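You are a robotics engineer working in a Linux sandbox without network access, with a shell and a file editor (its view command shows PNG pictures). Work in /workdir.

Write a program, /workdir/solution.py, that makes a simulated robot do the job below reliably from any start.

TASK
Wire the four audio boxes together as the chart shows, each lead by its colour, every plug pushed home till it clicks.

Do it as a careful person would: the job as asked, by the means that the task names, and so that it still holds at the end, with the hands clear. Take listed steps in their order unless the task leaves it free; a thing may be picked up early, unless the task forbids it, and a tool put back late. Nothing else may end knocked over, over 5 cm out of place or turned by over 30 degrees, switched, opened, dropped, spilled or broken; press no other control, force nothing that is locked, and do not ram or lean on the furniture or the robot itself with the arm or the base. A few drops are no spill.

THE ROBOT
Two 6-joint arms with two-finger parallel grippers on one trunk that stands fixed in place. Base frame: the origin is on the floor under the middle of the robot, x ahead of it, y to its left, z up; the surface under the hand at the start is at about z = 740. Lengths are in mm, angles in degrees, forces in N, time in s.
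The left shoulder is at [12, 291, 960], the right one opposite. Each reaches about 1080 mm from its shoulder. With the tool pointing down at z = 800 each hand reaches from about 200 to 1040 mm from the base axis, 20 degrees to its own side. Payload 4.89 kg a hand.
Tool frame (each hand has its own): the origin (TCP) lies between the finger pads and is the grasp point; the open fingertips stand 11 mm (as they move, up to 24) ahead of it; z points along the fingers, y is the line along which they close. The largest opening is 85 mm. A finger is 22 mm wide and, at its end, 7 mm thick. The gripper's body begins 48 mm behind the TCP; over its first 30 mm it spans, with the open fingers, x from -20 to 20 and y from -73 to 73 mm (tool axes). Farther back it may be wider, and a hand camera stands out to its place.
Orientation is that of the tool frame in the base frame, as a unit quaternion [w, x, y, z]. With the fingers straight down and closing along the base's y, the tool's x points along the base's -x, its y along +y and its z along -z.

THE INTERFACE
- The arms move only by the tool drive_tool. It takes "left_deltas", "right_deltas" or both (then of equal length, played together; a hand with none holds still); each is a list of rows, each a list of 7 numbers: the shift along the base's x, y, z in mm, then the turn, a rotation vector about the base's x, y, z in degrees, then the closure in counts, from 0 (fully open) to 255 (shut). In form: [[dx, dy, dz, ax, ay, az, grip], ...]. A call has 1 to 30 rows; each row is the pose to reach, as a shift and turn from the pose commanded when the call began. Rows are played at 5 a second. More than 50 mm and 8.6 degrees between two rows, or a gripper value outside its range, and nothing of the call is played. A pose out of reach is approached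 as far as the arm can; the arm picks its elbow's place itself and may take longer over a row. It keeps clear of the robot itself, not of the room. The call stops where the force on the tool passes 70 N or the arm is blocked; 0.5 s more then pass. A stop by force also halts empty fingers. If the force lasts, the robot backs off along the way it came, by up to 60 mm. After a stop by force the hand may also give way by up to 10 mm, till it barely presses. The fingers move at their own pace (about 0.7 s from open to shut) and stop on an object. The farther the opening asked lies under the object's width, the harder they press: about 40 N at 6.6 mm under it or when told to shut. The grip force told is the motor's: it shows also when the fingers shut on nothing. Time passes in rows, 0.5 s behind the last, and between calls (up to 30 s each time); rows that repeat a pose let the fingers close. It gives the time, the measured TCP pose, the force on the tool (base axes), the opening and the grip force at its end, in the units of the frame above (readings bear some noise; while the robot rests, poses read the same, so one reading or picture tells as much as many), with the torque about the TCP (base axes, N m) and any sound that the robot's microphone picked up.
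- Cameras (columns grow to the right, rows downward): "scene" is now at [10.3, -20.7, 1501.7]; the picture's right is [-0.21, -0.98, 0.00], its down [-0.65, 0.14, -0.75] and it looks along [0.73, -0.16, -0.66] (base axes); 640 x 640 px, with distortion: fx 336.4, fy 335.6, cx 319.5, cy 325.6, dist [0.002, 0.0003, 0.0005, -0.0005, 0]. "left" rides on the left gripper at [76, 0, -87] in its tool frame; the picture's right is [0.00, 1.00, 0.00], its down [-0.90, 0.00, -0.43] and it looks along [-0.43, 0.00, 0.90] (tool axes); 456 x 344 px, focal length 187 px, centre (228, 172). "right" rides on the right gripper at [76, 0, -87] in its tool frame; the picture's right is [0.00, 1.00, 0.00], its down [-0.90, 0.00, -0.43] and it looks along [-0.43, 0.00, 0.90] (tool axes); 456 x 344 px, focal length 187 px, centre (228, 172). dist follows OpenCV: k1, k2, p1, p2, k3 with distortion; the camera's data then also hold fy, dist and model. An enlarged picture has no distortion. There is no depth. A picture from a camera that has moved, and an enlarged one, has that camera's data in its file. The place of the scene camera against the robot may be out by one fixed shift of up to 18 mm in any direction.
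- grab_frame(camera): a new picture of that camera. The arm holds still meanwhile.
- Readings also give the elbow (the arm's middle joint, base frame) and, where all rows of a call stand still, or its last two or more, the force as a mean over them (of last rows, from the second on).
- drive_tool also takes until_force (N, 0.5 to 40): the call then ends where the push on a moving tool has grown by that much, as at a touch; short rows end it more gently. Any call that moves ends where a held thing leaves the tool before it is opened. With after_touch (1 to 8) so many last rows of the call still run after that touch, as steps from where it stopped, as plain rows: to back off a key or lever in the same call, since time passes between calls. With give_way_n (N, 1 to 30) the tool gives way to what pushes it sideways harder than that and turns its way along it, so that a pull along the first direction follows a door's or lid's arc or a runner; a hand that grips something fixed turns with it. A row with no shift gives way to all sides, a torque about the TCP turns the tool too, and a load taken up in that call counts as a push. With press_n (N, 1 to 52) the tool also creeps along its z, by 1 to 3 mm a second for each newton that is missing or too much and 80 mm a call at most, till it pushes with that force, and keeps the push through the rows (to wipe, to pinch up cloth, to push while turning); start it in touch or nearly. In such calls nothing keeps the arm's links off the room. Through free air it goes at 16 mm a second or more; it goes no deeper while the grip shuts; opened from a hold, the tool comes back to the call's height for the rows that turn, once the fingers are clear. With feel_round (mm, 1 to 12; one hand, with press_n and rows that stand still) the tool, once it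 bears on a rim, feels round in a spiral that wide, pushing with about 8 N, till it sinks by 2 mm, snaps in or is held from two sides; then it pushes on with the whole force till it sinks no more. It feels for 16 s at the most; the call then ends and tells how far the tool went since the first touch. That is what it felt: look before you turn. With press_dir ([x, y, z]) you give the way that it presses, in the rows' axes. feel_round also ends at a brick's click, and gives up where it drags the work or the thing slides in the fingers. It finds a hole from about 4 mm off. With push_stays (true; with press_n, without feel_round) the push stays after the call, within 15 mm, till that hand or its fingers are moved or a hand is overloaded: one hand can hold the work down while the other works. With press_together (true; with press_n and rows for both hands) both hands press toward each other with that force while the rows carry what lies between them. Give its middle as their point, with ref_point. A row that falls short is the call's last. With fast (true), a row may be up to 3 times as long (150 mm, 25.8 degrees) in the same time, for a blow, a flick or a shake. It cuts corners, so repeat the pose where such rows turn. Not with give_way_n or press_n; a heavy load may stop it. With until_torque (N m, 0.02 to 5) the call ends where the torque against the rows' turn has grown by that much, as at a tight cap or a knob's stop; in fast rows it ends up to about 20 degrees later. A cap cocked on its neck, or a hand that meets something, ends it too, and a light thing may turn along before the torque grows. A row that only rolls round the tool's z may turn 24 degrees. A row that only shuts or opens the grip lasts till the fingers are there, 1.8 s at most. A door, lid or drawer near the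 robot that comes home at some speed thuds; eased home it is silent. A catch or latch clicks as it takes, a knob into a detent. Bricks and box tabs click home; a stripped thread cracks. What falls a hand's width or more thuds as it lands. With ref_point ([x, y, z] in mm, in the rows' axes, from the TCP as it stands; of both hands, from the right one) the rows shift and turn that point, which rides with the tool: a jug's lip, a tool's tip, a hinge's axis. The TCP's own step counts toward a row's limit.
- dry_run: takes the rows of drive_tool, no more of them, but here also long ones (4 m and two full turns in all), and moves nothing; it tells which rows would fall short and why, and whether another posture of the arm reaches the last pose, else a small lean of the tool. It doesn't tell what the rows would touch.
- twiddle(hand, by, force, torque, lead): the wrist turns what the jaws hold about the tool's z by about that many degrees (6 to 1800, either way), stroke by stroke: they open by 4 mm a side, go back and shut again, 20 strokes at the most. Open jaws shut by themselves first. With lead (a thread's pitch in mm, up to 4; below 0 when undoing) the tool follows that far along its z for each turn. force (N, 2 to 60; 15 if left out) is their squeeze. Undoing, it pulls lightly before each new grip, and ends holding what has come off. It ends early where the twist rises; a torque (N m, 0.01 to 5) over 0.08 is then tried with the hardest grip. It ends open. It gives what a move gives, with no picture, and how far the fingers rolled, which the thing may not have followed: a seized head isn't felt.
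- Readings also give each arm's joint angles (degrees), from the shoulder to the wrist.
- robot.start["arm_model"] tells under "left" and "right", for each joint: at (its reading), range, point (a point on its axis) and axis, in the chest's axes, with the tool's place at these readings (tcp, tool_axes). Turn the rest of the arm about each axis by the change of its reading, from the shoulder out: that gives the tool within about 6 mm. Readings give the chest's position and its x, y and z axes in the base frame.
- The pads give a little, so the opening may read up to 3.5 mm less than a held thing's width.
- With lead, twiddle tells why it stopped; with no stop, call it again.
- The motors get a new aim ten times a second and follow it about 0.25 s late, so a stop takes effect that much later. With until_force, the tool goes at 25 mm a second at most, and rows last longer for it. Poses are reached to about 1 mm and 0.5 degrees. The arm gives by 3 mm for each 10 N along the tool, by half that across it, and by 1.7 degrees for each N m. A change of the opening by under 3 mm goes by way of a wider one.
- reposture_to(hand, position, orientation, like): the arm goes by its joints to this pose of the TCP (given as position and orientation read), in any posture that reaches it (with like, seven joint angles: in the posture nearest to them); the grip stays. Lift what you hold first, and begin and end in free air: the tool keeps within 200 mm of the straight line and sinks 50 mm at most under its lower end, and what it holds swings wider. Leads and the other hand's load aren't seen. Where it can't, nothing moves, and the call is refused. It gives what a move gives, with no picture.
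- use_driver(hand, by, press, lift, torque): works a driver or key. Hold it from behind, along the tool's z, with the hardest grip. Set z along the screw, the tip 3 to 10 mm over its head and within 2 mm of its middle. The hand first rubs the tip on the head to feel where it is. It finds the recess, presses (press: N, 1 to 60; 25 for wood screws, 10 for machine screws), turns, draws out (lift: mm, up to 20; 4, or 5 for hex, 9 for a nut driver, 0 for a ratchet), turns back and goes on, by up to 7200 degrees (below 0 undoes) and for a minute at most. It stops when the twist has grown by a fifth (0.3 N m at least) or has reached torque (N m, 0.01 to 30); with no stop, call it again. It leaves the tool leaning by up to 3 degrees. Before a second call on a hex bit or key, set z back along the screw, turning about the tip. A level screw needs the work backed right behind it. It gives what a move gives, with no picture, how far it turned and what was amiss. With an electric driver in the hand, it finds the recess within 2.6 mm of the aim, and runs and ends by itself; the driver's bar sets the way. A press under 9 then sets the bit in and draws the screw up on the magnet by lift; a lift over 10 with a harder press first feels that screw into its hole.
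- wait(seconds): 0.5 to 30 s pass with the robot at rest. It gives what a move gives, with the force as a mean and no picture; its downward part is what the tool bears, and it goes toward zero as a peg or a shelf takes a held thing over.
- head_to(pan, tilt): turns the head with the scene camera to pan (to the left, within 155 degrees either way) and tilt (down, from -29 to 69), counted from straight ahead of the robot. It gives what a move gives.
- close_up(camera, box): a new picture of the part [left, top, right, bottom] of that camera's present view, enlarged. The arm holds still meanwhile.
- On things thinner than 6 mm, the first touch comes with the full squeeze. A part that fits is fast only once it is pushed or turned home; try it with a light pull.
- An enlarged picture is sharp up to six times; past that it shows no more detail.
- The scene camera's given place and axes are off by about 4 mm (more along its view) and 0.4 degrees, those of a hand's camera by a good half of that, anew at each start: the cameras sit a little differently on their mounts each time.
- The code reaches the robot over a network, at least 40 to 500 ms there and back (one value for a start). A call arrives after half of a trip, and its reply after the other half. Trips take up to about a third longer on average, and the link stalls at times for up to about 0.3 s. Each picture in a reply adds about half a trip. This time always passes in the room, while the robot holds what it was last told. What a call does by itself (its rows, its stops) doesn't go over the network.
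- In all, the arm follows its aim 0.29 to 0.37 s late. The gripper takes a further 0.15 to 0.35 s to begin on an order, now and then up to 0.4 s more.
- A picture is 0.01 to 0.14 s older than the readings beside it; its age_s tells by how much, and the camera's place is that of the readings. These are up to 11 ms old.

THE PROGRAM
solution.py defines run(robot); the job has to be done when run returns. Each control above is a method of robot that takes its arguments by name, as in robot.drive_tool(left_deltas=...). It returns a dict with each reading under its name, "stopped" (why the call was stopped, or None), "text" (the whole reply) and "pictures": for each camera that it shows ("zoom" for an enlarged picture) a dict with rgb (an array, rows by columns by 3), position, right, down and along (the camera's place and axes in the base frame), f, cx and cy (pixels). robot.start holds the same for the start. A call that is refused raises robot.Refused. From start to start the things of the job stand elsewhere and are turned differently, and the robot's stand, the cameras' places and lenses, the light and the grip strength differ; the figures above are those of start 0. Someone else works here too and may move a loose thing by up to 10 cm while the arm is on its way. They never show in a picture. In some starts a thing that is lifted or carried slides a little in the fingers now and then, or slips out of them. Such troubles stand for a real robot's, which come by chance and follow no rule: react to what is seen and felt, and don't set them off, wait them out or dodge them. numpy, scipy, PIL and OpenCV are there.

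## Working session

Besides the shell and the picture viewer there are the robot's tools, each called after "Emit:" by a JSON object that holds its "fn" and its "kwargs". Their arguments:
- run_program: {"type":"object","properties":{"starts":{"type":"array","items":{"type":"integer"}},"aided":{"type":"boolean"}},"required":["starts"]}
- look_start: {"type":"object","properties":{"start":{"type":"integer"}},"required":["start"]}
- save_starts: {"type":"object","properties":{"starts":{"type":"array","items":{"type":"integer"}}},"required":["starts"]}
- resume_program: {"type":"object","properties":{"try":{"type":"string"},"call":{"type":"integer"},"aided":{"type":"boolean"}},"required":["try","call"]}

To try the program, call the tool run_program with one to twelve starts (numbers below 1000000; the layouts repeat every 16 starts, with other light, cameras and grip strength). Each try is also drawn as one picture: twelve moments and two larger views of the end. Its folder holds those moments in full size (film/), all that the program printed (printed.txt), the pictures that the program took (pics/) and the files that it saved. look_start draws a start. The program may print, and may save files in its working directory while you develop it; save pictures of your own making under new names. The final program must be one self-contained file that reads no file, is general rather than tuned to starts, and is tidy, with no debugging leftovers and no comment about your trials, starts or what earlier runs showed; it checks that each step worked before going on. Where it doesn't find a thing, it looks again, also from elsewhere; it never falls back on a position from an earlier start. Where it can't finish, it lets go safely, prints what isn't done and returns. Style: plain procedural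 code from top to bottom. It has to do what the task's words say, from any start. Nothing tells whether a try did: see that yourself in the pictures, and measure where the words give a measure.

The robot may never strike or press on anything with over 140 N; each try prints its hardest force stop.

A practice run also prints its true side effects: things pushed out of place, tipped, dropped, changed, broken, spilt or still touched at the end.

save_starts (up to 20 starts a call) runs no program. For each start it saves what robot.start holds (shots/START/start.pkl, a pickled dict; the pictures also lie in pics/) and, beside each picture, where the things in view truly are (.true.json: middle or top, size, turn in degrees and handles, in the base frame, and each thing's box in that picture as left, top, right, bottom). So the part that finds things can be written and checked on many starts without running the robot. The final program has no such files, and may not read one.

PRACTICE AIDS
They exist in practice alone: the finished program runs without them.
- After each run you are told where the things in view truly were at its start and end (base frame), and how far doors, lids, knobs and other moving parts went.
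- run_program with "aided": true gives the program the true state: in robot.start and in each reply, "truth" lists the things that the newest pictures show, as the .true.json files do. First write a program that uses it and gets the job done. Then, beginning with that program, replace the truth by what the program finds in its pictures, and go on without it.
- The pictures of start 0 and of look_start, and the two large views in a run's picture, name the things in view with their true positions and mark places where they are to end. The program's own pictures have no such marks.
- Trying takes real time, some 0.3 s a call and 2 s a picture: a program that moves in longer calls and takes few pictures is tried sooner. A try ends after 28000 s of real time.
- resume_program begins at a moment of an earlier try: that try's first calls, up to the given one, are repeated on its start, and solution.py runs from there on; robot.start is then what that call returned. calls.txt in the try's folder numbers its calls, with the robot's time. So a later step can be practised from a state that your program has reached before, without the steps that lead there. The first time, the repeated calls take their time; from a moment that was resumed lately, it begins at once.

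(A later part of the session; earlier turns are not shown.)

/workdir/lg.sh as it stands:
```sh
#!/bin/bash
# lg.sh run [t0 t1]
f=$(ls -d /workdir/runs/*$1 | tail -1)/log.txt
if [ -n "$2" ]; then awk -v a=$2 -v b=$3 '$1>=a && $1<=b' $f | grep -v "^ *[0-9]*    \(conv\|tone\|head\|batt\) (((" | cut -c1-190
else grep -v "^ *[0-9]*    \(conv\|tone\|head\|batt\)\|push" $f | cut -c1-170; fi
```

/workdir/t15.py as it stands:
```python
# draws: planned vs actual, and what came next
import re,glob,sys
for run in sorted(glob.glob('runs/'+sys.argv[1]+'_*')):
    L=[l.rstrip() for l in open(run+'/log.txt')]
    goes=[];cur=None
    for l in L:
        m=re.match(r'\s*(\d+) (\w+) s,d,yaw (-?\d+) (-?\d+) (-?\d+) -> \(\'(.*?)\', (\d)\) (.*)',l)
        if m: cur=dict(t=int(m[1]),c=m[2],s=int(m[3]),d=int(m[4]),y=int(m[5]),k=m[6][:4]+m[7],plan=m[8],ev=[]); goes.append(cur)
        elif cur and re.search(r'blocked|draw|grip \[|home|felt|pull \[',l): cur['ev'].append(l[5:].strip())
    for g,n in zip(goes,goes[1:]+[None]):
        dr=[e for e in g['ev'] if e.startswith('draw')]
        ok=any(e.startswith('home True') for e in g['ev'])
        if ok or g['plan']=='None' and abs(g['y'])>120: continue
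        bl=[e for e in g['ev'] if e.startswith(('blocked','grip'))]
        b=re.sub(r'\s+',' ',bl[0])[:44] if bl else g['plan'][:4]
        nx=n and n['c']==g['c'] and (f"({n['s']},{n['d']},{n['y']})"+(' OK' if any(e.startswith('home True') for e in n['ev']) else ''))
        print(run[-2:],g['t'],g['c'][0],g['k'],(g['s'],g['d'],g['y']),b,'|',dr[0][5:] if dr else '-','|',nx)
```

Emit:
{"fn": "run_program", "kwargs": {"starts": [80,81,96,98,99,101,103,105,106,107]}}

```text
start 80: the program ran to its end; ended at 943 s after 486 calls; force stops 0; side effects: none; picture: runs/029_start80/film.png
truly, at the start (base frame, mm): white signal lead middle [778.0, -10.0, 743.0]; white jack plug middle [856.0, -83.0, 746.0], turned -145.0 degrees; white jack plug middle [820.0, -109.0, 746.0], turned -145.0 degrees; red signal lead middle [775.0, 75.0, 743.0]; red jack plug middle [869.0, 23.0, 746.0], turned -131.0 degrees; red jack plug middle [841.0, -11.0, 746.0], turned -131.0 degrees; white signal lead middle [595.0, -138.0, 744.0]; white jack plug middle [697.0, -184.0, 746.0], turned -124.0 degrees; white jack plug middle [664.0, -214.0, 746.0], turned -123.0 degrees; red signal lead middle [694.0, -88.0, 743.0]; red jack plug middle [780.0, -153.0, 746.0], turned -139.0 degrees; red jack plug middle [746.0, -182.0, 746.0], turned -139.0 degrees; yellow power lead middle [481.0, -248.0, 742.0]; yellow power plug middle [544.0, -346.0, 746.0], turned -158.0 degrees; yellow power plug middle [503.0, -362.0, 746.0], turned -158.0 degrees; yellow power lead middle [506.0, -111.0, 742.0]
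truly, at the end (base frame, mm): white signal lead middle [844.0, -24.0, 756.0]; white jack plug middle [968.0, -29.0, 766.0], turned -133.0 degrees; white jack plug middle [883.0, -124.0, 766.0], turned -135.0 degrees; red signal lead middle [831.0, -29.0, 755.0]; red jack plug middle [944.0, -55.0, 766.0], turned -134.0 degrees; red jack plug middle [858.0, -149.0, 766.0], turned -135.0 degrees; white signal lead middle [706.0, -167.0, 755.0]; white jack plug middle [832.0, -175.0, 766.0], turned -135.0 degrees; white jack plug middle [722.0, -284.0, 766.0], turned -134.0 degrees; red signal lead middle [700.0, -177.0, 752.0]; red jack plug middle [807.0, -200.0, 766.0], turned -135.0 degrees; red jack plug middle [697.0, -309.0, 766.0], turned -135.0 degrees; yellow power lead middle [545.0, -278.0, 752.0]; yellow power plug middle [665.0, -328.0, 766.0], turned -135.0 degrees; yellow power plug middle [566.0, -399.0, 766.0], turned -140.0 degrees; yellow power lead middle [620.0, -226.0, 752.0]
All twelve plugs have clicked and are seen home.

start 81: the program ran to its end; ended at 1030 s after 451 calls; force stops 0; side effects: none; picture: runs/029_start81/film.png
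truly, at the start (base frame, mm): white signal lead middle [690.0, -82.0, 744.0]; white jack plug middle [797.0, -72.0, 746.0], turned -95.0 degrees; white jack plug middle [792.0, -116.0, 746.0], turned -98.0 degrees; red signal lead middle [821.0, 75.0, 743.0]; red jack plug middle [911.0, 14.0, 746.0], turned -136.0 degrees; red jack plug middle [879.0, -16.0, 746.0], turned -136.0 degrees; white signal lead middle [569.0, -120.0, 744.0]; white jack plug middle [646.0, -191.0, 746.0], turned -144.0 degrees; white jack plug middle [618.0, -216.0, 746.0], turned -144.0 degrees; red signal lead middle [653.0, -58.0, 745.0]; red jack plug middle [729.0, -136.0, 747.0], turned -144.0 degrees; red jack plug middle [691.0, -157.0, 747.0], turned -149.0 degrees; yellow power lead middle [441.0, -316.0, 742.0]; yellow power plug middle [546.0, -366.0, 746.0], turned -126.0 degrees; yellow power plug middle [520.0, -401.0, 746.0], turned -126.0 degrees; yellow power lead middle [583.0, -191.0, 742.0]
truly, at the end (base frame, mm): white signal lead middle [815.0, -106.0, 761.0]; white jack plug middle [848.0, -159.0, 766.0], turned -134.0 degrees; white jack plug middle [933.0, -74.0, 766.0], turned -134.0 degrees; red signal lead middle [797.0, -69.0, 751.0]; red jack plug middle [908.0, -99.0, 766.0], turned -135.0 degrees; red jack plug middle [822.0, -184.0, 766.0], turned -135.0 degrees; white signal lead middle [676.0, -193.0, 763.0]; white jack plug middle [797.0, -210.0, 766.0], turned -135.0 degrees; white jack plug middle [688.0, -319.0, 766.0], turned -135.0 degrees; red signal lead middle [707.0, -220.0, 762.0]; red jack plug middle [771.0, -236.0, 766.0], turned -135.0 degrees; red jack plug middle [663.0, -344.0, 766.0], turned -136.0 degrees; yellow power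 lead middle [509.0, -326.0, 752.0]; yellow power plug middle [630.0, -362.0, 766.0], turned -135.0 degrees; yellow power plug middle [543.0, -449.0, 766.0], turned -135.0 degrees; yellow power lead middle [586.0, -271.0, 753.0]
All twelve plugs have clicked and are seen home.

start 96: the program ran to its end; ended at 1281 s after 673 calls; force stops 0; side effects: none; picture: runs/029_start96/film.png
truly, at the start (base frame, mm): white signal lead middle [778.0, -10.0, 743.0]; white jack plug middle [856.0, -83.0, 746.0], turned -145.0 degrees; white jack plug middle [820.0, -109.0, 746.0], turned -145.0 degrees; red signal lead middle [775.0, 75.0, 743.0]; red jack plug middle [869.0, 23.0, 746.0], turned -131.0 degrees; red jack plug middle [841.0, -11.0, 746.0], turned -131.0 degrees; white signal lead middle [595.0, -138.0, 744.0]; white jack plug middle [697.0, -184.0, 746.0], turned -124.0 degrees; white jack plug middle [664.0, -214.0, 746.0], turned -123.0 degrees; red signal lead middle [694.0, -88.0, 743.0]; red jack plug middle [780.0, -153.0, 746.0], turned -139.0 degrees; red jack plug middle [746.0, -182.0, 746.0], turned -139.0 degrees; yellow power lead middle [481.0, -248.0, 742.0]; yellow power plug middle [544.0, -346.0, 746.0], turned -158.0 degrees; yellow power plug middle [503.0, -362.0, 746.0], turned -158.0 degrees; yellow power lead middle [506.0, -111.0, 742.0]
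truly, at the end (base frame, mm): white signal lead middle [844.0, -17.0, 755.0]; white jack plug middle [964.0, -29.0, 766.0], turned -131.0 degrees; white jack plug middle [883.0, -124.0, 766.0], turned -135.0 degrees; red signal lead middle [831.0, -29.0, 756.0]; red jack plug middle [941.0, -56.0, 766.0], turned -132.0 degrees; red jack plug middle [858.0, -149.0, 766.0], turned -135.0 degrees; white signal lead middle [710.0, -161.0, 753.0]; white jack plug middle [832.0, -175.0, 766.0], turned -135.0 degrees; white jack plug middle [723.0, -283.0, 766.0], turned -135.0 degrees; red signal lead middle [698.0, -177.0, 754.0]; red jack plug middle [807.0, -200.0, 766.0], turned -135.0 degrees; red jack plug middle [698.0, -308.0, 766.0], turned -136.0 degrees; yellow power lead middle [544.0, -278.0, 752.0]; yellow power plug middle [665.0, -327.0, 766.0], turned -135.0 degrees; yellow power plug middle [565.0, -400.0, 766.0], turned -139.0 degrees; yellow power lead middle [620.0, -227.0, 752.0]
All twelve plugs have clicked and are seen home.

start 98: the program ran to its end; ended at 1211 s after 546 calls; force stops 0; side effects: none; picture: runs/029_start98/film.png
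truly, at the start (base frame, mm): white signal lead middle [797.0, 38.0, 743.0]; white jack plug middle [860.0, -49.0, 746.0], turned -156.0 degrees; white jack plug middle [819.0, -67.0, 746.0], turned -156.0 degrees; red signal lead middle [891.0, 147.0, 743.0]; red jack plug middle [945.0, 54.0, 746.0], turned -162.0 degrees; red jack plug middle [903.0, 40.0, 746.0], turned -162.0 degrees; white signal lead middle [617.0, -146.0, 743.0]; white jack plug middle [706.0, -206.0, 746.0], turned -136.0 degrees; white jack plug middle [675.0, -236.0, 746.0], turned -136.0 degrees; red signal lead middle [724.0, -62.0, 743.0]; red jack plug middle [797.0, -142.0, 746.0], turned -150.0 degrees; red jack plug middle [759.0, -164.0, 746.0], turned -150.0 degrees; yellow power lead middle [405.0, -287.0, 742.0]; yellow power plug middle [520.0, -305.0, 746.0], turned -109.0 degrees; yellow power plug middle [506.0, -346.0, 746.0], turned -109.0 degrees; yellow power lead middle [544.0, -82.0, 743.0]
truly, at the end (base frame, mm): white signal lead middle [851.0, -15.0, 754.0]; white jack plug middle [969.0, -38.0, 766.0], turned -135.0 degrees; white jack plug middle [883.0, -124.0, 766.0], turned -135.0 degrees; red signal lead middle [836.0, -29.0, 753.0]; red jack plug middle [943.0, -64.0, 766.0], turned -134.0 degrees; red jack plug middle [857.0, -149.0, 766.0], turned -135.0 degrees; white signal lead middle [705.0, -168.0, 754.0]; white jack plug middle [832.0, -175.0, 766.0], turned -134.0 degrees; white jack plug middle [723.0, -283.0, 766.0], turned -135.0 degrees; red signal lead middle [690.0, -181.0, 755.0]; red jack plug middle [806.0, -200.0, 766.0], turned -135.0 degrees; red jack plug middle [698.0, -309.0, 766.0], turned -135.0 degrees; yellow power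 lead middle [542.0, -282.0, 752.0]; yellow power plug middle [665.0, -327.0, 766.0], turned -135.0 degrees; yellow power plug middle [565.0, -403.0, 766.0], turned -137.0 degrees; yellow power lead middle [617.0, -229.0, 753.0]
All twelve plugs have clicked and are seen home.

start 99: the program ran to its end; ended at 1054 s after 521 calls; force stops 0; side effects: none; picture: runs/029_start99/film.png
truly, at the start (base frame, mm): white signal lead middle [760.0, -34.0, 743.0]; white jack plug middle [844.0, -100.0, 746.0], turned -140.0 degrees; white jack plug middle [810.0, -128.0, 746.0], turned -140.0 degrees; red signal lead middle [838.0, 42.0, 743.0]; red jack plug middle [906.0, -41.0, 746.0], turned -152.0 degrees; red jack plug middle [867.0, -61.0, 746.0], turned -152.0 degrees; white signal lead middle [619.0, -207.0, 744.0]; white jack plug middle [707.0, -277.0, 746.0], turned -139.0 degrees; white jack plug middle [666.0, -298.0, 747.0], turned -138.0 degrees; red signal lead middle [718.0, -116.0, 743.0]; red jack plug middle [773.0, -209.0, 746.0], turned -161.0 degrees; red jack plug middle [731.0, -223.0, 746.0], turned -161.0 degrees; yellow power lead middle [485.0, -367.0, 742.0]; yellow power plug middle [563.0, -453.0, 746.0], turned -149.0 degrees; yellow power plug middle [526.0, -476.0, 746.0], turned -149.0 degrees; yellow power lead middle [554.0, -213.0, 744.0]
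truly, at the end (base frame, mm): white signal lead middle [838.0, -75.0, 755.0]; white jack plug middle [960.0, -93.0, 766.0], turned -131.0 degrees; white jack plug middle [873.0, -183.0, 766.0], turned -135.0 degrees; red signal lead middle [823.0, -91.0, 753.0]; red jack plug middle [936.0, -120.0, 766.0], turned -132.0 degrees; red jack plug middle [848.0, -209.0, 766.0], turned -134.0 degrees; white signal lead middle [709.0, -232.0, 753.0]; white jack plug middle [823.0, -235.0, 766.0], turned -134.0 degrees; white jack plug middle [723.0, -354.0, 766.0], turned -135.0 degrees; red signal lead middle [701.0, -249.0, 753.0]; red jack plug middle [797.0, -260.0, 766.0], turned -135.0 degrees; red jack plug middle [697.0, -380.0, 766.0], turned -135.0 degrees; yellow power lead middle [543.0, -362.0, 753.0]; yellow power plug middle [665.0, -398.0, 766.0], turned -135.0 degrees; yellow power plug middle [578.0, -484.0, 766.0], turned -135.0 degrees; yellow power lead middle [623.0, -299.0, 756.0]
All twelve plugs have clicked and are seen home.

start 101: the program ran to its end; ended at 1239 s after 599 calls; force stops 0; side effects: none; picture: runs/029_start101/film.png
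truly, at the start (base frame, mm): white signal lead middle [752.0, 41.0, 743.0]; white jack plug middle [842.0, -14.0, 747.0], turned -134.0 degrees; white jack plug middle [814.0, -48.0, 746.0], turned -132.0 degrees; red signal lead middle [795.0, 44.0, 744.0]; red jack plug middle [902.0, 55.0, 746.0], turned -96.0 degrees; red jack plug middle [898.0, 10.0, 746.0], turned -96.0 degrees; white signal lead middle [631.0, -96.0, 743.0]; white jack plug middle [701.0, -178.0, 746.0], turned -151.0 degrees; white jack plug middle [662.0, -199.0, 746.0], turned -151.0 degrees; red signal lead middle [689.0, -30.0, 743.0]; red jack plug middle [762.0, -109.0, 746.0], turned -149.0 degrees; red jack plug middle [724.0, -132.0, 746.0], turned -149.0 degrees; yellow power lead middle [434.0, -313.0, 742.0]; yellow power plug middle [550.0, -324.0, 746.0], turned -106.0 degrees; yellow power plug middle [538.0, -366.0, 746.0], turned -106.0 degrees; yellow power lead middle [565.0, -227.0, 742.0]
truly, at the end (base frame, mm): white signal lead middle [889.0, -25.0, 769.0]; white jack plug middle [972.0, -31.0, 766.0], turned -140.0 degrees; white jack plug middle [883.0, -124.0, 766.0], turned -135.0 degrees; red signal lead middle [834.0, -28.0, 753.0]; red jack plug middle [945.0, -54.0, 766.0], turned -140.0 degrees; red jack plug middle [858.0, -149.0, 766.0], turned -135.0 degrees; white signal lead middle [708.0, -161.0, 753.0]; white jack plug middle [832.0, -175.0, 766.0], turned -135.0 degrees; white jack plug middle [723.0, -283.0, 766.0], turned -135.0 degrees; red signal lead middle [682.0, -186.0, 756.0]; red jack plug middle [807.0, -200.0, 766.0], turned -135.0 degrees; red jack plug middle [697.0, -309.0, 766.0], turned -135.0 degrees; yellow power lead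 middle [544.0, -290.0, 753.0]; yellow power plug middle [665.0, -327.0, 766.0], turned -135.0 degrees; yellow power plug middle [579.0, -413.0, 766.0], turned -136.0 degrees; yellow power lead middle [622.0, -235.0, 753.0]
All twelve plugs have clicked and are seen home.

start 103: the program ran to its end; ended at 1393 s after 688 calls; force stops 0; side effects: none; picture: runs/029_start103/film.png
truly, at the start (base frame, mm): white signal lead middle [665.0, -101.0, 743.0]; white jack plug middle [767.0, -132.0, 746.0], turned -119.0 degrees; white jack plug middle [746.0, -170.0, 746.0], turned -119.0 degrees; red signal lead middle [831.0, 16.0, 743.0]; red jack plug middle [906.0, -62.0, 746.0], turned -148.0 degrees; red jack plug middle [868.0, -85.0, 746.0], turned -148.0 degrees; white signal lead middle [529.0, -206.0, 743.0]; white jack plug middle [629.0, -244.0, 746.0], turned -123.0 degrees; white jack plug middle [605.0, -281.0, 746.0], turned -123.0 degrees; red signal lead middle [651.0, -170.0, 743.0]; red jack plug middle [741.0, -229.0, 746.0], turned -135.0 degrees; red jack plug middle [710.0, -260.0, 746.0], turned -135.0 degrees; yellow power lead middle [362.0, -349.0, 742.0]; yellow power plug middle [471.0, -391.0, 746.0], turned -122.0 degrees; yellow power plug middle [447.0, -428.0, 746.0], turned -122.0 degrees; yellow power lead middle [494.0, -350.0, 742.0]
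truly, at the end (base frame, mm): white signal lead middle [818.0, -113.0, 755.0]; white jack plug middle [935.0, -133.0, 766.0], turned -132.0 degrees; white jack plug middle [848.0, -230.0, 766.0], turned -135.0 degrees; red signal lead middle [788.0, -188.0, 758.0]; red jack plug middle [910.0, -160.0, 766.0], turned -132.0 degrees; red jack plug middle [822.0, -255.0, 766.0], turned -135.0 degrees; white signal lead middle [675.0, -263.0, 751.0]; white jack plug middle [796.0, -281.0, 766.0], turned -135.0 degrees; white jack plug middle [684.0, -382.0, 766.0], turned -135.0 degrees; red signal lead middle [669.0, -276.0, 755.0]; red jack plug middle [772.0, -306.0, 766.0], turned -135.0 degrees; red jack plug middle [658.0, -407.0, 766.0], turned -135.0 degrees; yellow power lead middle [505.0, -395.0, 753.0]; yellow power plug middle [626.0, -426.0, 766.0], turned -135.0 degrees; yellow power plug middle [543.0, -520.0, 766.0], turned -135.0 degrees; yellow power lead middle [586.0, -342.0, 752.0]
All twelve plugs have clicked and are seen home.

start 105: the program ran to its end; ended at 888 s after 441 calls; force stops 0; side effects: none; picture: runs/029_start105/film.png
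truly, at the start (base frame, mm): white signal lead middle [741.0, 74.0, 743.0]; white jack plug middle [816.0, -3.0, 746.0], turned -147.0 degrees; white jack plug middle [779.0, -26.0, 746.0], turned -147.0 degrees; red signal lead middle [815.0, 167.0, 743.0]; red jack plug middle [882.0, 83.0, 746.0], turned -153.0 degrees; red jack plug middle [843.0, 63.0, 746.0], turned -153.0 degrees; white signal lead middle [575.0, -22.0, 743.0]; white jack plug middle [642.0, -107.0, 746.0], turned -154.0 degrees; white jack plug middle [602.0, -126.0, 746.0], turned -154.0 degrees; red signal lead middle [639.0, 21.0, 743.0]; red jack plug middle [733.0, -32.0, 746.0], turned -131.0 degrees; red jack plug middle [703.0, -65.0, 746.0], turned -131.0 degrees; yellow power lead middle [375.0, -269.0, 742.0]; yellow power plug middle [492.0, -275.0, 746.0], turned -104.0 degrees; yellow power plug middle [481.0, -317.0, 746.0], turned -104.0 degrees; yellow power lead middle [523.0, -179.0, 742.0]
truly, at the end (base frame, mm): white signal lead middle [816.0, 23.0, 755.0]; white jack plug middle [934.0, 4.0, 766.0], turned -136.0 degrees; white jack plug middle [848.0, -89.0, 766.0], turned -135.0 degrees; red signal lead middle [802.0, 9.0, 753.0]; red jack plug middle [908.0, -20.0, 766.0], turned -137.0 degrees; red jack plug middle [822.0, -114.0, 766.0], turned -135.0 degrees; white signal lead middle [673.0, -125.0, 753.0]; white jack plug middle [797.0, -140.0, 766.0], turned -135.0 degrees; white jack plug middle [687.0, -248.0, 766.0], turned -135.0 degrees; red signal lead middle [648.0, -149.0, 756.0]; red jack plug middle [771.0, -165.0, 766.0], turned -135.0 degrees; red jack plug middle [662.0, -273.0, 766.0], turned -135.0 degrees; yellow power lead middle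 [507.0, -256.0, 753.0]; yellow power plug middle [629.0, -291.0, 766.0], turned -136.0 degrees; yellow power plug middle [544.0, -378.0, 766.0], turned -135.0 degrees; yellow power lead middle [586.0, -199.0, 753.0]
All twelve plugs have clicked and are seen home.

start 106: the program ran to its end; ended at 1096 s after 517 calls; force stops 0; side effects: none; picture: runs/029_start106/film.png
truly, at the start (base frame, mm): white signal lead middle [765.0, -16.0, 743.0]; white jack plug middle [860.0, -67.0, 746.0], turned -130.0 degrees; white jack plug middle [831.0, -100.0, 746.0], turned -130.0 degrees; red signal lead middle [826.0, 19.0, 743.0]; red jack plug middle [931.0, -4.0, 746.0], turned -114.0 degrees; red jack plug middle [913.0, -44.0, 746.0], turned -114.0 degrees; white signal lead middle [637.0, -136.0, 743.0]; white jack plug middle [729.0, -190.0, 746.0], turned -133.0 degrees; white jack plug middle [699.0, -223.0, 746.0], turned -133.0 degrees; red signal lead middle [719.0, -127.0, 743.0]; red jack plug middle [822.0, -159.0, 746.0], turned -119.0 degrees; red jack plug middle [800.0, -198.0, 746.0], turned -119.0 degrees; yellow power lead middle [504.0, -245.0, 755.0]; yellow power plug middle [571.0, -339.0, 746.0], turned -156.0 degrees; yellow power plug middle [533.0, -354.0, 746.0], turned -157.0 degrees; yellow power lead middle [566.0, -204.0, 742.0]
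truly, at the end (base frame, mm): white signal lead middle [886.0, -52.0, 757.0]; white jack plug middle [1008.0, -65.0, 766.0], turned -140.0 degrees; white jack plug middle [918.0, -159.0, 766.0], turned -135.0 degrees; red signal lead middle [868.0, -58.0, 755.0]; red jack plug middle [974.0, -80.0, 766.0], turned -141.0 degrees; red jack plug middle [893.0, -185.0, 766.0], turned -135.0 degrees; white signal lead middle [736.0, -191.0, 751.0]; white jack plug middle [867.0, -210.0, 766.0], turned -135.0 degrees; white jack plug middle [742.0, -302.0, 766.0], turned -134.0 degrees; red signal lead middle [722.0, -205.0, 755.0]; red jack plug middle [842.0, -236.0, 766.0], turned -135.0 degrees; red jack plug middle [717.0, -328.0, 766.0], turned -134.0 degrees; yellow power lead middle [565.0, -316.0, 761.0]; yellow power plug middle [684.0, -347.0, 766.0], turned -110.0 degrees; yellow power plug middle [605.0, -439.0, 766.0], turned -136.0 degrees; yellow power lead middle [652.0, -267.0, 753.0]
All plugs have clicked, but none is seen home now in: converter socket 2.

start 107: the program ran to its end; ended at 1670 s after 807 calls; force stops 0; side effects: none; picture: runs/029_start107/film.png
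truly, at the start (base frame, mm): white signal lead middle [713.0, 38.0, 744.0]; white jack plug middle [806.0, -15.0, 746.0], turned -130.0 degrees; white jack plug middle [776.0, -49.0, 746.0], turned -132.0 degrees; red signal lead middle [767.0, 108.0, 743.0]; red jack plug middle [866.0, 66.0, 746.0], turned -125.0 degrees; red jack plug middle [840.0, 30.0, 746.0], turned -125.0 degrees; white signal lead middle [553.0, -39.0, 743.0]; white jack plug middle [642.0, -99.0, 746.0], turned -136.0 degrees; white jack plug middle [610.0, -130.0, 746.0], turned -136.0 degrees; red signal lead middle [677.0, 13.0, 744.0]; red jack plug middle [741.0, -72.0, 747.0], turned -154.0 degrees; red jack plug middle [700.0, -94.0, 746.0], turned -158.0 degrees; yellow power lead middle [420.0, -152.0, 744.0]; yellow power plug middle [488.0, -242.0, 746.0], turned -154.0 degrees; yellow power plug middle [453.0, -267.0, 746.0], turned -151.0 degrees; yellow power lead middle [437.0, -123.0, 744.0]
truly, at the end (base frame, mm): white signal lead middle [807.0, -27.0, 761.0]; white jack plug middle [924.0, 13.0, 766.0], turned -132.0 degrees; white jack plug middle [848.0, -89.0, 766.0], turned -135.0 degrees; red signal lead middle [788.0, 6.0, 755.0]; red jack plug middle [900.0, -13.0, 766.0], turned -132.0 degrees; red jack plug middle [822.0, -114.0, 766.0], turned -135.0 degrees; white signal lead middle [675.0, -125.0, 750.0]; white jack plug middle [797.0, -140.0, 766.0], turned -135.0 degrees; white jack plug middle [688.0, -248.0, 766.0], turned -135.0 degrees; red signal lead middle [691.0, -140.0, 758.0]; red jack plug middle [771.0, -165.0, 766.0], turned -136.0 degrees; red jack plug middle [663.0, -273.0, 766.0], turned -136.0 degrees; yellow power lead middle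 [512.0, -253.0, 750.0]; yellow power plug middle [630.0, -292.0, 766.0], turned -135.0 degrees; yellow power plug middle [544.0, -377.0, 765.0], turned -138.0 degrees; yellow power lead middle [586.0, -200.0, 753.0]
All twelve plugs have clicked and are seen home.
```

```bash
cd /workdir; for r in runs/029*; do echo "== $r" $(grep troubles $r/log.txt); grep -E "left short|press |pressed|felt|home False" $r/log.txt | cut -c1-110; done; sed -i 's/draw (.\*)/draw (.*)/' t15.py; python t15.py 029 | cut -c1-150; ./lg.sh 029_start106 990 1100 | cut -c1-200
```

```text
== runs/029_start101 1238 troubles [7, 0, 0, 0, 0, 0, 0, 1, 0, 0, 0, 0]
 508   left short ('battery', 1)
1004   left short ('converter', 0)
1213 press ('battery', 1) right [-5.8  0.2  0.2] 1.85 0.8
1224   pressed True [-7.8, 6.8, 1.4]
== runs/029_start103 1392 troubles [0, 0, 0, 0, 0, 0, 12, 0, 0, 0, 0, 0]
1246   left short ('converter', 0)
1303   left short ('tone control', 0)
1330 press ('converter', 0) right [-12.6   1.1   0.2] 2.04 1.0
1343   pressed True [-8.4, 3.7, 1.7]
1364 press ('tone control', 0) right [-8.3  0.4  0.1] 2.01 0.96
1377   pressed True [-13.9, 11.9, 1.6]
== runs/029_start105 887 troubles [0, 1, 0, 0, 0, 0, 0, 0, 0, 0, 0, 0]
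 339   left short ('headphone amp', 2)
 508   left short ('converter', 1)
 828 press ('converter', 1) left [-7.9 -0.6 -0. ] 1.95 0.76
 841   pressed True [-8.1, 6.6, 0.6]
 860 press ('headphone amp', 2) right [-5.1 -0.1  0.2] 1.9 0.92
 872   pressed True [-7.7, 6.4, 0.1]
== runs/029_start106 1077 troubles [0, 0, 0, 0, 0, 0, 5, 0, 0, 0, 0, 0]
 414   left short ('tone control', 0)
1017   left short ('converter', 1)
1046 press ('tone control', 0) right [-11.3  -0.    0.2] 2.02 1.0
1061   pressed True [-11.2, 4.0, 1.2]
== runs/029_start107 1669 troubles [0, 15, 0, 0, 0, 0, 2, 1, 0, 4, 0, 0]
 386   left short ('battery', 1)
 437   left short ('converter', 0)
1612 press ('battery', 1) right [-6.1  1.4  0. ] 1.95 0.84
1624   pressed True [-14.0, 13.0, 3.0]
1642 press ('converter', 0) left [-5.8  1.4  0.2] 1.98 1.0
1654   pressed True [-5.7, 5.5, 0.5]
== runs/029_start80 942 troubles [0, 0, 0, 0, 0, 1, 0, 0, 2, 0, 0, 0]
 541   left short ('headphone amp', 0)
 855   left short ('converter', 1)
 881 press ('converter', 1) left [-9.3  1.4 -0.1] 1.94 0.84
 893   pressed True [-7.6, 3.9, 1.7]
 913 press ('headphone amp', 0) right [-10.6  -0.1   0.1] 2.04 0.92
 927   pressed True [-8.5, 8.9, 0.5]
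== runs/029_start81 1026 troubles [0, 0, 0, 0, 0, 0, 2, 0, 0, 0, 0, 0]
 177   left short ('battery', 1)
 998 press ('battery', 1) right [-3.8 -0.4 -0. ] 1.75 0.76
1011   pressed True [-9.9, 11.2, 3.4]
== runs/029_start96 1280 troubles [0, 0, 2, 0, 0, 2, 0, 0, 8, 0, 0, 0]
 194   left short ('headphone amp', 1)
 354   left short ('tone control', 0)
1218 press ('headphone amp', 1) right [-12.5   0.2  -0.1] 1.91 0.84
1231   pressed True [-11.1, 8.4, 1.4]
1251 press ('tone control', 0) right [-10.9   0.7   0.1] 2.04 0.88
1265   pressed True [-11.9, 9.1, 0.6]
== runs/029_start98 1209 troubles [0, 5, 0, 0, 0, 0, 0, 0, 0, 0, 0, 0]
 108   left short ('headphone amp', 2)
 685   left short ('converter', 1)
1080 press ('converter', 1) left [-7.9 -0.3 -0.2] 1.92 0.78
1094   pressed True [-10.4, 9.2, 2.5]
1115 press ('headphone amp', 2) right [-5.3 -0.   0.2] 1.8 0.76
1127   pressed True [-8.6, 9.1, 0.5]
1148 press ('tone control', 3) right [ 1.3  0.5 -0.3] 1.63 0.6
1161   pressed False [-14.5, 11.6, 1.9]
1182 press ('tone control', 4) right [1.2 0.4 0.1] 1.63 0.54
1193   pressed False [-10.9, 13.2, 2.1]
== runs/029_start99 1052 troubles [0, 4, 0, 0, 0, 0, 0, 0, 0, 1, 0, 0]
 400   left short ('headphone amp', 0)
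 866   left short ('tone control', 4)
 992 press ('headphone amp', 0) right [-10.2   0.1   0.3] 2.0 0.8
1004   pressed True [-8.9, 8.7, 1.9]
1024 press ('tone control', 4) right [-5.6 -2.5  0.2] 1.58 0.84
1037   pressed True [-9.1, 7.0, 0.4]
01 476 y batt1 (340, 69, -27) grip [0, 0, 22, 0] True w 11.2 | - | False
01 522 r head1 (44, 121, -15) blocked False 334 43 | cord 0 26 39 teth 0 to 24 196 short 1.1 w 3.1 | (35,189,-27) OK
01 686 w conv0 (-34, 87, -35) blocked False 66 23 | cord 0 156 123 teth 0 to -90 83 short 0.7 w 2.6 | (-51,120,-59)
01 728 w conv0 (-51, 120, -59) blocked False 61 44 | cord 0 105 99 teth 0 to -110 123 short 0.9 w 2.5 | (-65,183,-71) OK
01 838 w conv0 (-43, 180, -141) grip [0, 0, 24, 0] False w 23.6 | - | (-43,179,-139)
01 868 w conv0 (-43, 179, -139) blocked True 0 55 | cord 0 65 63 teth 0 to -29 145 short 0.6 w 3.5 | (-26,136,-129)
01 960 w conv0 (-20, 96, -110) grip [0, 0, 24, 0] True w 12.6 | - | (-220,15,-7)
01 1021 w conv0 (-220, 15, -7) grip [4, -5, 24, 0] True w 13.5 | - | (-233,27,21)
01 1098 w conv0 (-233, 27, 21) blocked True 8 10 | cord 0 127 51 teth 0 to -230 57 short -0.2 w 2.1 | (-231,61,2) OK
03 565 r tone3 (-12, 34, 47) blocked False 488 -13 | cord 0 587 134 teth 1 to -89 51 short -0.3 w 3.3 | (-29,31,45)
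03 616 r tone3 (-29, 31, 45) blocked False 140 -9 | cord 0 439 111 teth 1 to -81 51 short 2.5 w 1.2 | (-52,33,52)
03 664 r tone3 (-52, 33, 52) blocked False 216 -13 | cord 0 297 110 teth 1 to -85 50 short 2.4 w 0.0 | (-46,34,50)
03 711 r tone3 (-46, 34, 50) blocked False 215 -13 | cord 0 352 110 teth 1 to -80 50 short 0.1 w 2.8 | (-65,31,51)
03 759 r tone3 (-65, 31, 51) blocked False 113 -7 | cord 0 113 63 teth 0 to -68 70 short 1.5 w 2.8 | (-62,29,47)
03 805 r tone3 (-62, 29, 47) blocked False 161 -11 | cord 0 278 51 teth 0 to -68 69 short 3.5 w 0.0 | (-61,59,57)
03 845 r tone3 (-61, 59, 57) grip [52, 2, 18, 0] True w 12.9 | - | (-63,58,55)
03 896 r tone3 (-63, 58, 55) blocked True 47 -4 | pin 0 43 33 teth 0 to -100 57 short 0.5 w 6.2 | (-73,54,60)
03 939 r tone3 (-73, 54, 60) grip [0, 0, 24, 0] True w 13.3 | - | (-66,54,57)
03 991 r tone3 (-66, 54, 57) blocked True 13 -1 | pin 0 103 33 teth 0 to -85 87 short 0.2 w 6.4 | (-79,80,70)
03 1035 r tone3 (-79, 80, 70) grip [0, 0, 24, 0] True w 13.1 | - | (-77,80,68)
03 1088 r tone3 (-77, 80, 68) blocked True 0 6 | relief 0 30 27 teth 0 to -41 94 short -0.5 w 7.0 | (-52,72,49) OK
03 1207 w conv0 (-81, 139, 19) grip [0, 0, 24, 0] True w 13.2 | - | (-52,115,-57)
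03 1262 w tone0 (-52, 115, -57) grip [0, 0, 24, 0] True w 13.3 | - | None
05 301 y head2 (312, 124, 29) grip [0, 0, 22, 0] True w 11.1 | - | (347,93,-31) OK
05 470 r conv1 (-207, 100, 57) grip [0, 0, 24, 0] True w 12.5 | - | False
05 583 w tone0 (-65, 92, -45) blocked False 392 38 | cord 0 33 99 teth 0 to -72 129 short 0.6 w 1.3 | (-61,101,-47) OK
06 376 w tone0 (-64, 110, -53) grip [0, 0, 24, 0] True w 13.6 | - | False
06 614 r tone3 (-11, 35, 41) blocked False 382 -14 | cord 0 377 63 teth 1 to -42 59 short 1.3 w 4.3 | (-15,35,33)
06 659 r tone3 (-15, 35, 33) blocked False 236 -13 | cord 0 364 75 teth 1 to -45 59 short 2.3 w 0.2 | (-19,36,38)
06 704 r tone3 (-19, 36, 38) blocked False 174 -12 | cord 0 482 87 teth 1 to -47 61 short 0.5 w 3.1 | (-22,32,39)
06 750 r tone3 (-22, 32, 39) blocked False 164 -12 | cord 0 535 99 teth 1 to -49 59 short 1.2 w 2.6 | (-27,35,40)
06 802 r tone3 (-27, 35, 40) blocked False 96 -7 | cord 0 596 39 teth 1 to -19 75 short 1.6 w 2.6 | (-32,53,50) OK
06 978 r conv1 (-210, 84, 53) grip [14, 0, 18, 2] True w 12.8 | - | None
07 350 y batt1 (362, 142, -33) grip [0, 0, 22, 0] True w 11.7 | - | False
07 400 w conv0 (-92, 96, 5) grip [0, 0, 24, 0] True w 12.8 | - | (-38,71,-17)
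07 452 w tone0 (-38, 71, -17) blocked False 130 15 | relief 24 248 26 teth 0 to -91 56 short 8.3 w 29.1 | (-37,70,-19)
07 492 w tone0 (-37, 70, -19) blocked False 58 11 | relief 24 312 26 teth 1 to -75 30 short 8.1 w 29.1 | (-36,70,-19)
07 533 w tone0 (-36, 70, -19) blocked False 59 10 | relief 24 328 26 teth 1 to -90 54 short 7.9 w 29.5 | (-34,68,-21)
07 572 w tone0 (-34, 68, -21) grip [28, 2, 18, 2] False w 17.9 | - | (-34,70,-22)
07 601 w tone0 (-34, 70, -22) blocked True 24 6 | relief 24 387 27 teth 1 to -86 51 short 8.1 w 29.2 | (-34,69,-22)
07 641 w tone0 (-34, 69, -22) grip [25, 2, 18, 2] False w 17.8 | - | (-33,69,-22)
07 669 w tone0 (-33, 69, -22) blocked True 23 5 | relief 24 467 27 teth 1 to -86 50 short 7.3 w 29.3 | (-33,69,-21)
07 709 w tone0 (-33, 69, -21) grip [24, 2, 18, 2] False w 18.2 | - | (-33,69,-21)
07 738 w tone0 (-33, 69, -21) blocked True 21 4 | relief 24 542 26 teth 1 to -85 48 short 7.9 w 28.9 | (-33,68,-22)
07 780 w tone0 (-33, 68, -22) grip [23, 2, 18, 2] False w 18.9 | - | (-33,68,-22)
07 809 w tone0 (-33, 68, -22) blocked True 21 4 | relief 24 593 26 teth 1 to 44 58 short 8.0 w 28.9 | (-32,67,-23)
07 850 w tone0 (-32, 67, -23) grip [27, 2, 18, 2] False w 18.9 | - | (-32,67,-23)
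07 878 w tone0 (-32, 67, -23) blocked True 25 3 | cord 0 638 122 teth 1 to -47 103 short -0.4 w 3.0 | (-37,108,-30)
07 919 w tone0 (-37, 108, -30) grip [20, 0, 18, 2] False w 18.2 | - | (-37,107,-30)
07 948 w tone0 (-37, 107, -30) blocked True 19 37 | pin 24 114 33 teth 0 to -104 68 short 0.5 w 6.5 | (-98,64,-9) OK
07 1109 y batt0 (139, 31, -3) blocked False 147 -10 | cord 0 55 75 teth 0 to 119 43 short -0.3 w 2.7 | (146,56,-13)
07 1148 y batt0 (146, 56, -13) blocked False 139 1 | cord 0 42 99 teth 0 to 184 66 short 0.8 w 1.6 | (168,54,-15)
07 1186 y batt0 (168, 54, -15) blocked False 47 -2 | relief 0 12 26 teth 0 to 181 70 short 0.5 w 0.0 | (166,52,-15)
07 1224 y batt0 (166, 52, -15) blocked False 66 -4 | cord 0 30 39 teth 0 to 198 55 short -1.1 w 3.2 | (202,44,-19) OK
07 1322 r head1 (31, 114, -41) blocked False 243 43 | relief 0 10 27 teth 0 to 2 142 short 0.3 w 7.5 | (28,133,-49) OK
07 1436 r tone3 (-28, 33, -37) blocked False 193 -12 | cord 0 140 75 teth 0 to -19 76 short 0.4 w 3.0 | (-33,34,-25)
07 1476 r tone3 (-33, 34, -25) blocked False 196 -13 | cord 0 121 78 teth 0 to -18 76 short -0.3 w 2.3 | (-46,71,-1) OK
80 467 w head0 (156, 86, -37) blocked False 42 41 | relief 0 20 26 teth 0 to 188 108 short 0.5 w 7.0 | (189,109,-59)
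80 507 w head0 (189, 109, -59) grip [0, 0, 24, 0] True w 12.7 | - | False
80 614 y tone4 (154, 88, -55) blocked False 21 14 | pin 0 106 29 teth 0 to 138 144 short -0.7 w 5.4 | (153,88,-55)
80 654 y tone4 (153, 88, -55) blocked False 53 17 | relief 0 265 27 teth 2 to 192 83 short 1.5 w 3.6 | (188,66,-60) OK
80 822 r conv1 (-182, 104, 55) grip [1, 0, 20, 0] True w 12.9 | - | None
81 139 y batt1 (331, 61, -15) grip [0, 0, 22, 0] True w 11.1 | - | (176,59,-9) OK
81 395 r tone3 (23, 83, 47) grip [14, 2, 18, 2] False w 18.0 | - | (22,81,49)
81 430 r tone3 (22, 81, 49) blocked True 13 27 | pin 0 65 33 teth 0 to -29 70 short -1.0 w 6.3 | (-26,63,59) OK
96 155 r head1 (65, 70, -3) grip [0, 0, 24, 0] True w 12.8 | - | (35,70,43) OK
96 320 w tone0 (-49, 71, -37) grip [0, 0, 24, 0] True w 13.3 | - | (104,103,11) OK
96 427 w head0 (166, 76, -27) blocked False 93 26 | cord 0 188 39 teth 1 to 199 95 short 9.6 w 27.7 | (167,74,-34)
96 462 w head0 (167, 74, -34) blocked False 37 20 | relief 0 255 27 teth 1 to 136 53 short -0.1 w 6.2 | (144,53,-29) OK
96 612 r conv1 (-194, 91, 51) grip [13, 0, 18, 2] False w 18.6 | - | (-194,91,50)
96 640 r conv1 (-194, 91, 50) blocked True 13 14 | relief 0 28 26 teth 0 to -179 128 short -0.0 w 6.4 | (-249,81,67) OK
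96 804 y tone4 (157, 77, -41) blocked False 133 8 | cord 0 416 39 teth 2 to 115 39 short 0.3 w 3.7 | (151,71,-39)
96 849 y tone4 (151, 71, -39) blocked False 96 8 | cord 0 293 51 teth 1 to 193 109 short -0.5 w 5.8 | (153,75,-38)
96 891 y tone4 (153, 75, -38) blocked False 113 11 | cord 0 522 39 teth 1 to 183 98 short -0.1 w 3.9 | (153,75,-38)
96 930 y tone4 (153, 75, -38) blocked False 113 13 | relief 0 445 26 teth 1 to 109 41 short -0.1 w 6.2 | (138,68,-35)
96 974 y tone4 (138, 68, -35) blocked False 97 14 | cord 0 327 39 teth 0 to 82 62 short -0.3 w 3.5 | (137,69,-36)
96 1018 y tone4 (137, 69, -36) blocked False 79 15 | cord 0 382 39 teth 0 to 81 62 short -0.3 w 3.3 | (133,67,-13)
96 1063 y tone4 (133, 67, -13) blocked False 82 14 | cord 0 440 39 teth 0 to 182 102 short -0.2 w 3.9 | (144,69,-35)
96 1108 y tone4 (144, 69, -35) blocked False 124 12 | relief 0 591 26 teth 1 to 176 90 short -0.2 w 6.1 | (161,86,-59) OK
98 64 y head2 (313, 133, 23) grip [0, 0, 22, 0] True w 11.2 | - | (354,100,-35) OK
98 646 r conv1 (-217, 94, 58) grip [0, 0, 24, 0] True w 12.9 | - | False
98 765 w tone0 (-49, 70, -39) blocked False 418 15 | cord 0 53 123 teth 0 to -14 79 short 1.5 w 0.8 | (-36,43,-31)
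98 809 w tone0 (-36, 43, -31) blocked False 197 -9 | cord 0 296 63 teth 1 to -74 42 short 0.0 w 3.2 | (-40,43,-33)
98 860 w tone0 (-40, 43, -33) blocked False 115 -4 | cord 0 294 75 teth 1 to -9 66 short -0.0 w 5.5 | (-36,37,-31)
98 909 w tone0 (-36, 37, -31) blocked False 272 -13 | cord 0 421 87 teth 1 to -75 37 short 0.5 w 5.2 | (-41,37,-25)
98 957 w tone0 (-41, 37, -25) blocked False 168 -9 | cord 0 278 39 teth 0 to -77 51 short -0.2 w 3.6 | (-83,40,-20) OK
99 361 w head0 (170, 40, -28) grip [5, 2, 20, 2] True w 13.2 | - | False
99 597 w tone0 (-42, 54, -35) blocked False 126 1 | cord 0 157 123 teth 0 to -11 77 short 1.3 w 1.1 | (-36,41,-29)
99 639 w tone0 (-36, 41, -29) blocked False 210 -9 | cord 0 334 110 teth 1 to -75 43 short 0.7 w 2.7 | (-39,34,-38)
99 686 w tone0 (-39, 34, -38) blocked False 218 -11 | relief 0 96 27 teth 0 to -87 95 short 1.0 w 0.0 | (-39,35,-40)
99 727 w tone0 (-39, 35, -40) blocked False 192 -11 | relief 0 137 26 teth 0 to -75 77 short -0.3 w 7.0 | (-77,78,-37) OK
99 830 y tone4 (200, 64, -55) grip [10, 0, 16, 2] True w 11.2 | - | (238,103,-48)
99 881 y batt0 (238, 103, -48) blocked False 32 38 | relief 0 13 26 teth 0 to 195 137 short -0.6 w 6.7 | (208,134,-55) OK
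 990   look [-2.9 -0.1 -1. ] z 6.0 dyaw -2 tilt 1 sc 2.05 fit 0.98
 996   tight 18.1 [-0.7, 0.1, 0.7]
 998   soft 12.8 7.3
1000   grip [14, 0, 18, 2] True w 12.8
1010   box (([-0.5,  0.6, -0. ]), ([0. , 0.5]))
1010   held [-0.5  0.2  1.9] [-1.  0. -2.] 0.93 1
1017   left short ('converter', 1)
1034    tone (([0., 0., 0.]), ([0.8, 0.2, 0.4, 0.2, 0.6]))
1034    gap tone 2 0.7 1.7 1.0
1034    gap tone 1 0.2 1.6 0.9
1034    gap tone 4 0.5 1.6 1.0
1034    gap tone 3 0.3 1.4 0.9
1034    gap tone 0 10.9 1.8 0.8
1034    head (([-0.,  0.,  0.]), ([0.1, 0. , 0.6]))
1034    gap head 1 0.2 1.5 0.9
1034    gap head 0 0.5 1.9 1.0
1034    gap head 2 0.3 1.6 1.0
1034    conv (([ 0.6, -1. ,  0.1]), ([0.4, 0.8]))
1034    gap conv 1 9.8 1.9 0.9
1034    gap conv 0 0.3 1.5 0.8
1034    batt (([0., 0., 0.]), ([0.6, 0.5]))
1034    gap batt 0 0.3 1.6 1.0
1034    gap batt 1 0.0 1.4 1.0
1034   doubtful {('tone control', 0), ('converter', 1)}
1046 press ('tone control', 0) right [-11.3  -0.    0.2] 2.02 1.0
1054    push 0.0 [-2. -1.  0.] 1
1055    push 0.1 [-8.  2.  2.] 7
1056    push 2.5 [-8.  4. -0.] 8
1058    push 6.0 [-6.  4.  0.] 7
1059    push 9.7 [-8.  4.  0.] 8
1061   pressed True [-11.2, 4.0, 1.2]
1077    tone (([ 0.4, -0.1, -0.2]), ([0.2, 0.2, 0.4, 0.1, 0.6]))
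1077    gap tone 2 0.7 1.6 1.0
1077    gap tone 1 0.3 1.6 0.9
1077    gap tone 4 0.4 1.6 1.0
1077    gap tone 3 0.3 1.5 0.9
1077    head (([-0., -0., -0.]), ([0.1, 0. , 0.5]))
1077    gap head 1 0.3 1.5 1.0
1077    gap head 0 0.5 1.9 1.0
1077    gap head 2 0.3 1.6 1.0
1077    conv (([-0., -0., -0.]), ([0.4, 0.8]))
1077    gap conv 1 9.9 1.9 0.9
1077    gap conv 0 0.3 1.5 0.8
1077    batt (([-0., -0.,  0.]), ([0.6, 0.5]))
1077    gap batt 0 0.3 1.6 1.0
1077    gap batt 1 0.0 1.5 1.0
1077   doubtful {('converter', 1)}
1077    tone (([-0., -0., -0.]), ([0.2, 0.2, 0.4, 0.2, 0.6]))
1077    gap tone 2 0.7 1.6 1.0
1077    gap tone 1 0.3 1.6 0.9
1077    gap tone 4 0.4 1.6 1.0
1077    gap tone 3 0.3 1.5 0.9
1077    head (([-0., -0.,  0.]), ([0.1, 0. , 0.5]))
1077    gap head 1 0.2 1.5 0.9
1077    gap head 0 0.5 1.9 1.0
1077    gap head 2 0.3 1.6 1.0
1077    conv (([ 0., -0.,  0.]), ([0.4, 0.8]))
1077    gap conv 1 9.9 1.9 0.9
1077    gap conv 0 0.3 1.5 0.8
1077    batt (([-0., -0., -0.]), ([0.6, 0.5]))
1077    gap batt 0 0.3 1.6 1.0
1077    gap batt 1 0.0 1.5 1.0
1077   doubtful {('converter', 1)}
1077    tone (([0., 0., 0.]), ([0.2, 0.2, 0.4, 0.2, 0.6]))
1077    gap tone 2 0.7 1.7 1.0
1077    gap tone 1 0.3 1.6 0.9
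1077    gap tone 4 0.4 1.6 1.0
1077    gap tone 3 0.3 1.5 1.0
1077    head (([ 0., -0., -0.]), ([0.1, 0. , 0.5]))
1077    gap head 1 0.2 1.5 1.0
1077    gap head 0 0.5 1.9 1.0
1077    gap head 2 0.3 1.6 1.0
1077    conv (([-0.,  0., -0.]), ([0.4, 0.8]))
1077    gap conv 1 9.9 1.9 0.9
1077    gap conv 0 0.3 1.6 0.8
1077    batt (([ 0., -0.,  0.]), ([0.6, 0.5]))
1077    gap batt 0 0.3 1.6 1.0
1077    gap batt 1 0.0 1.4 1.0
1077   doubtful {('converter', 1)}
1077    tone (([-0., -0., -0.]), ([0.2, 0.2, 0.4, 0.1, 0.6]))
1077    gap tone 2 0.7 1.6 1.0
1077    gap tone 1 0.3 1.6 0.9
1077    gap tone 4 0.4 1.6 1.0
1077    gap tone 3 0.3 1.5 1.0
1077    head (([0., 0., 0.]), ([0.1, 0. , 0.6]))
1077    gap head 1 0.2 1.5 0.9
1077    gap head 0 0.5 1.9 1.0
1077    gap head 2 0.3 1.6 1.0
1077    conv (([0., 0., 0.]), ([0.4, 0.8]))
1077    gap conv 1 9.9 1.9 0.9
1077    gap conv 0 0.3 1.5 0.8
1077    batt (([0., 0., 0.]), ([0.6, 0.5]))
1077    gap batt 0 0.3 1.6 1.0
1077    gap batt 1 0.0 1.5 1.0
1077   doubtful {('converter', 1)}
1077 troubles [0, 0, 0, 0, 0, 0, 5, 0, 0, 0, 0, 0]
```

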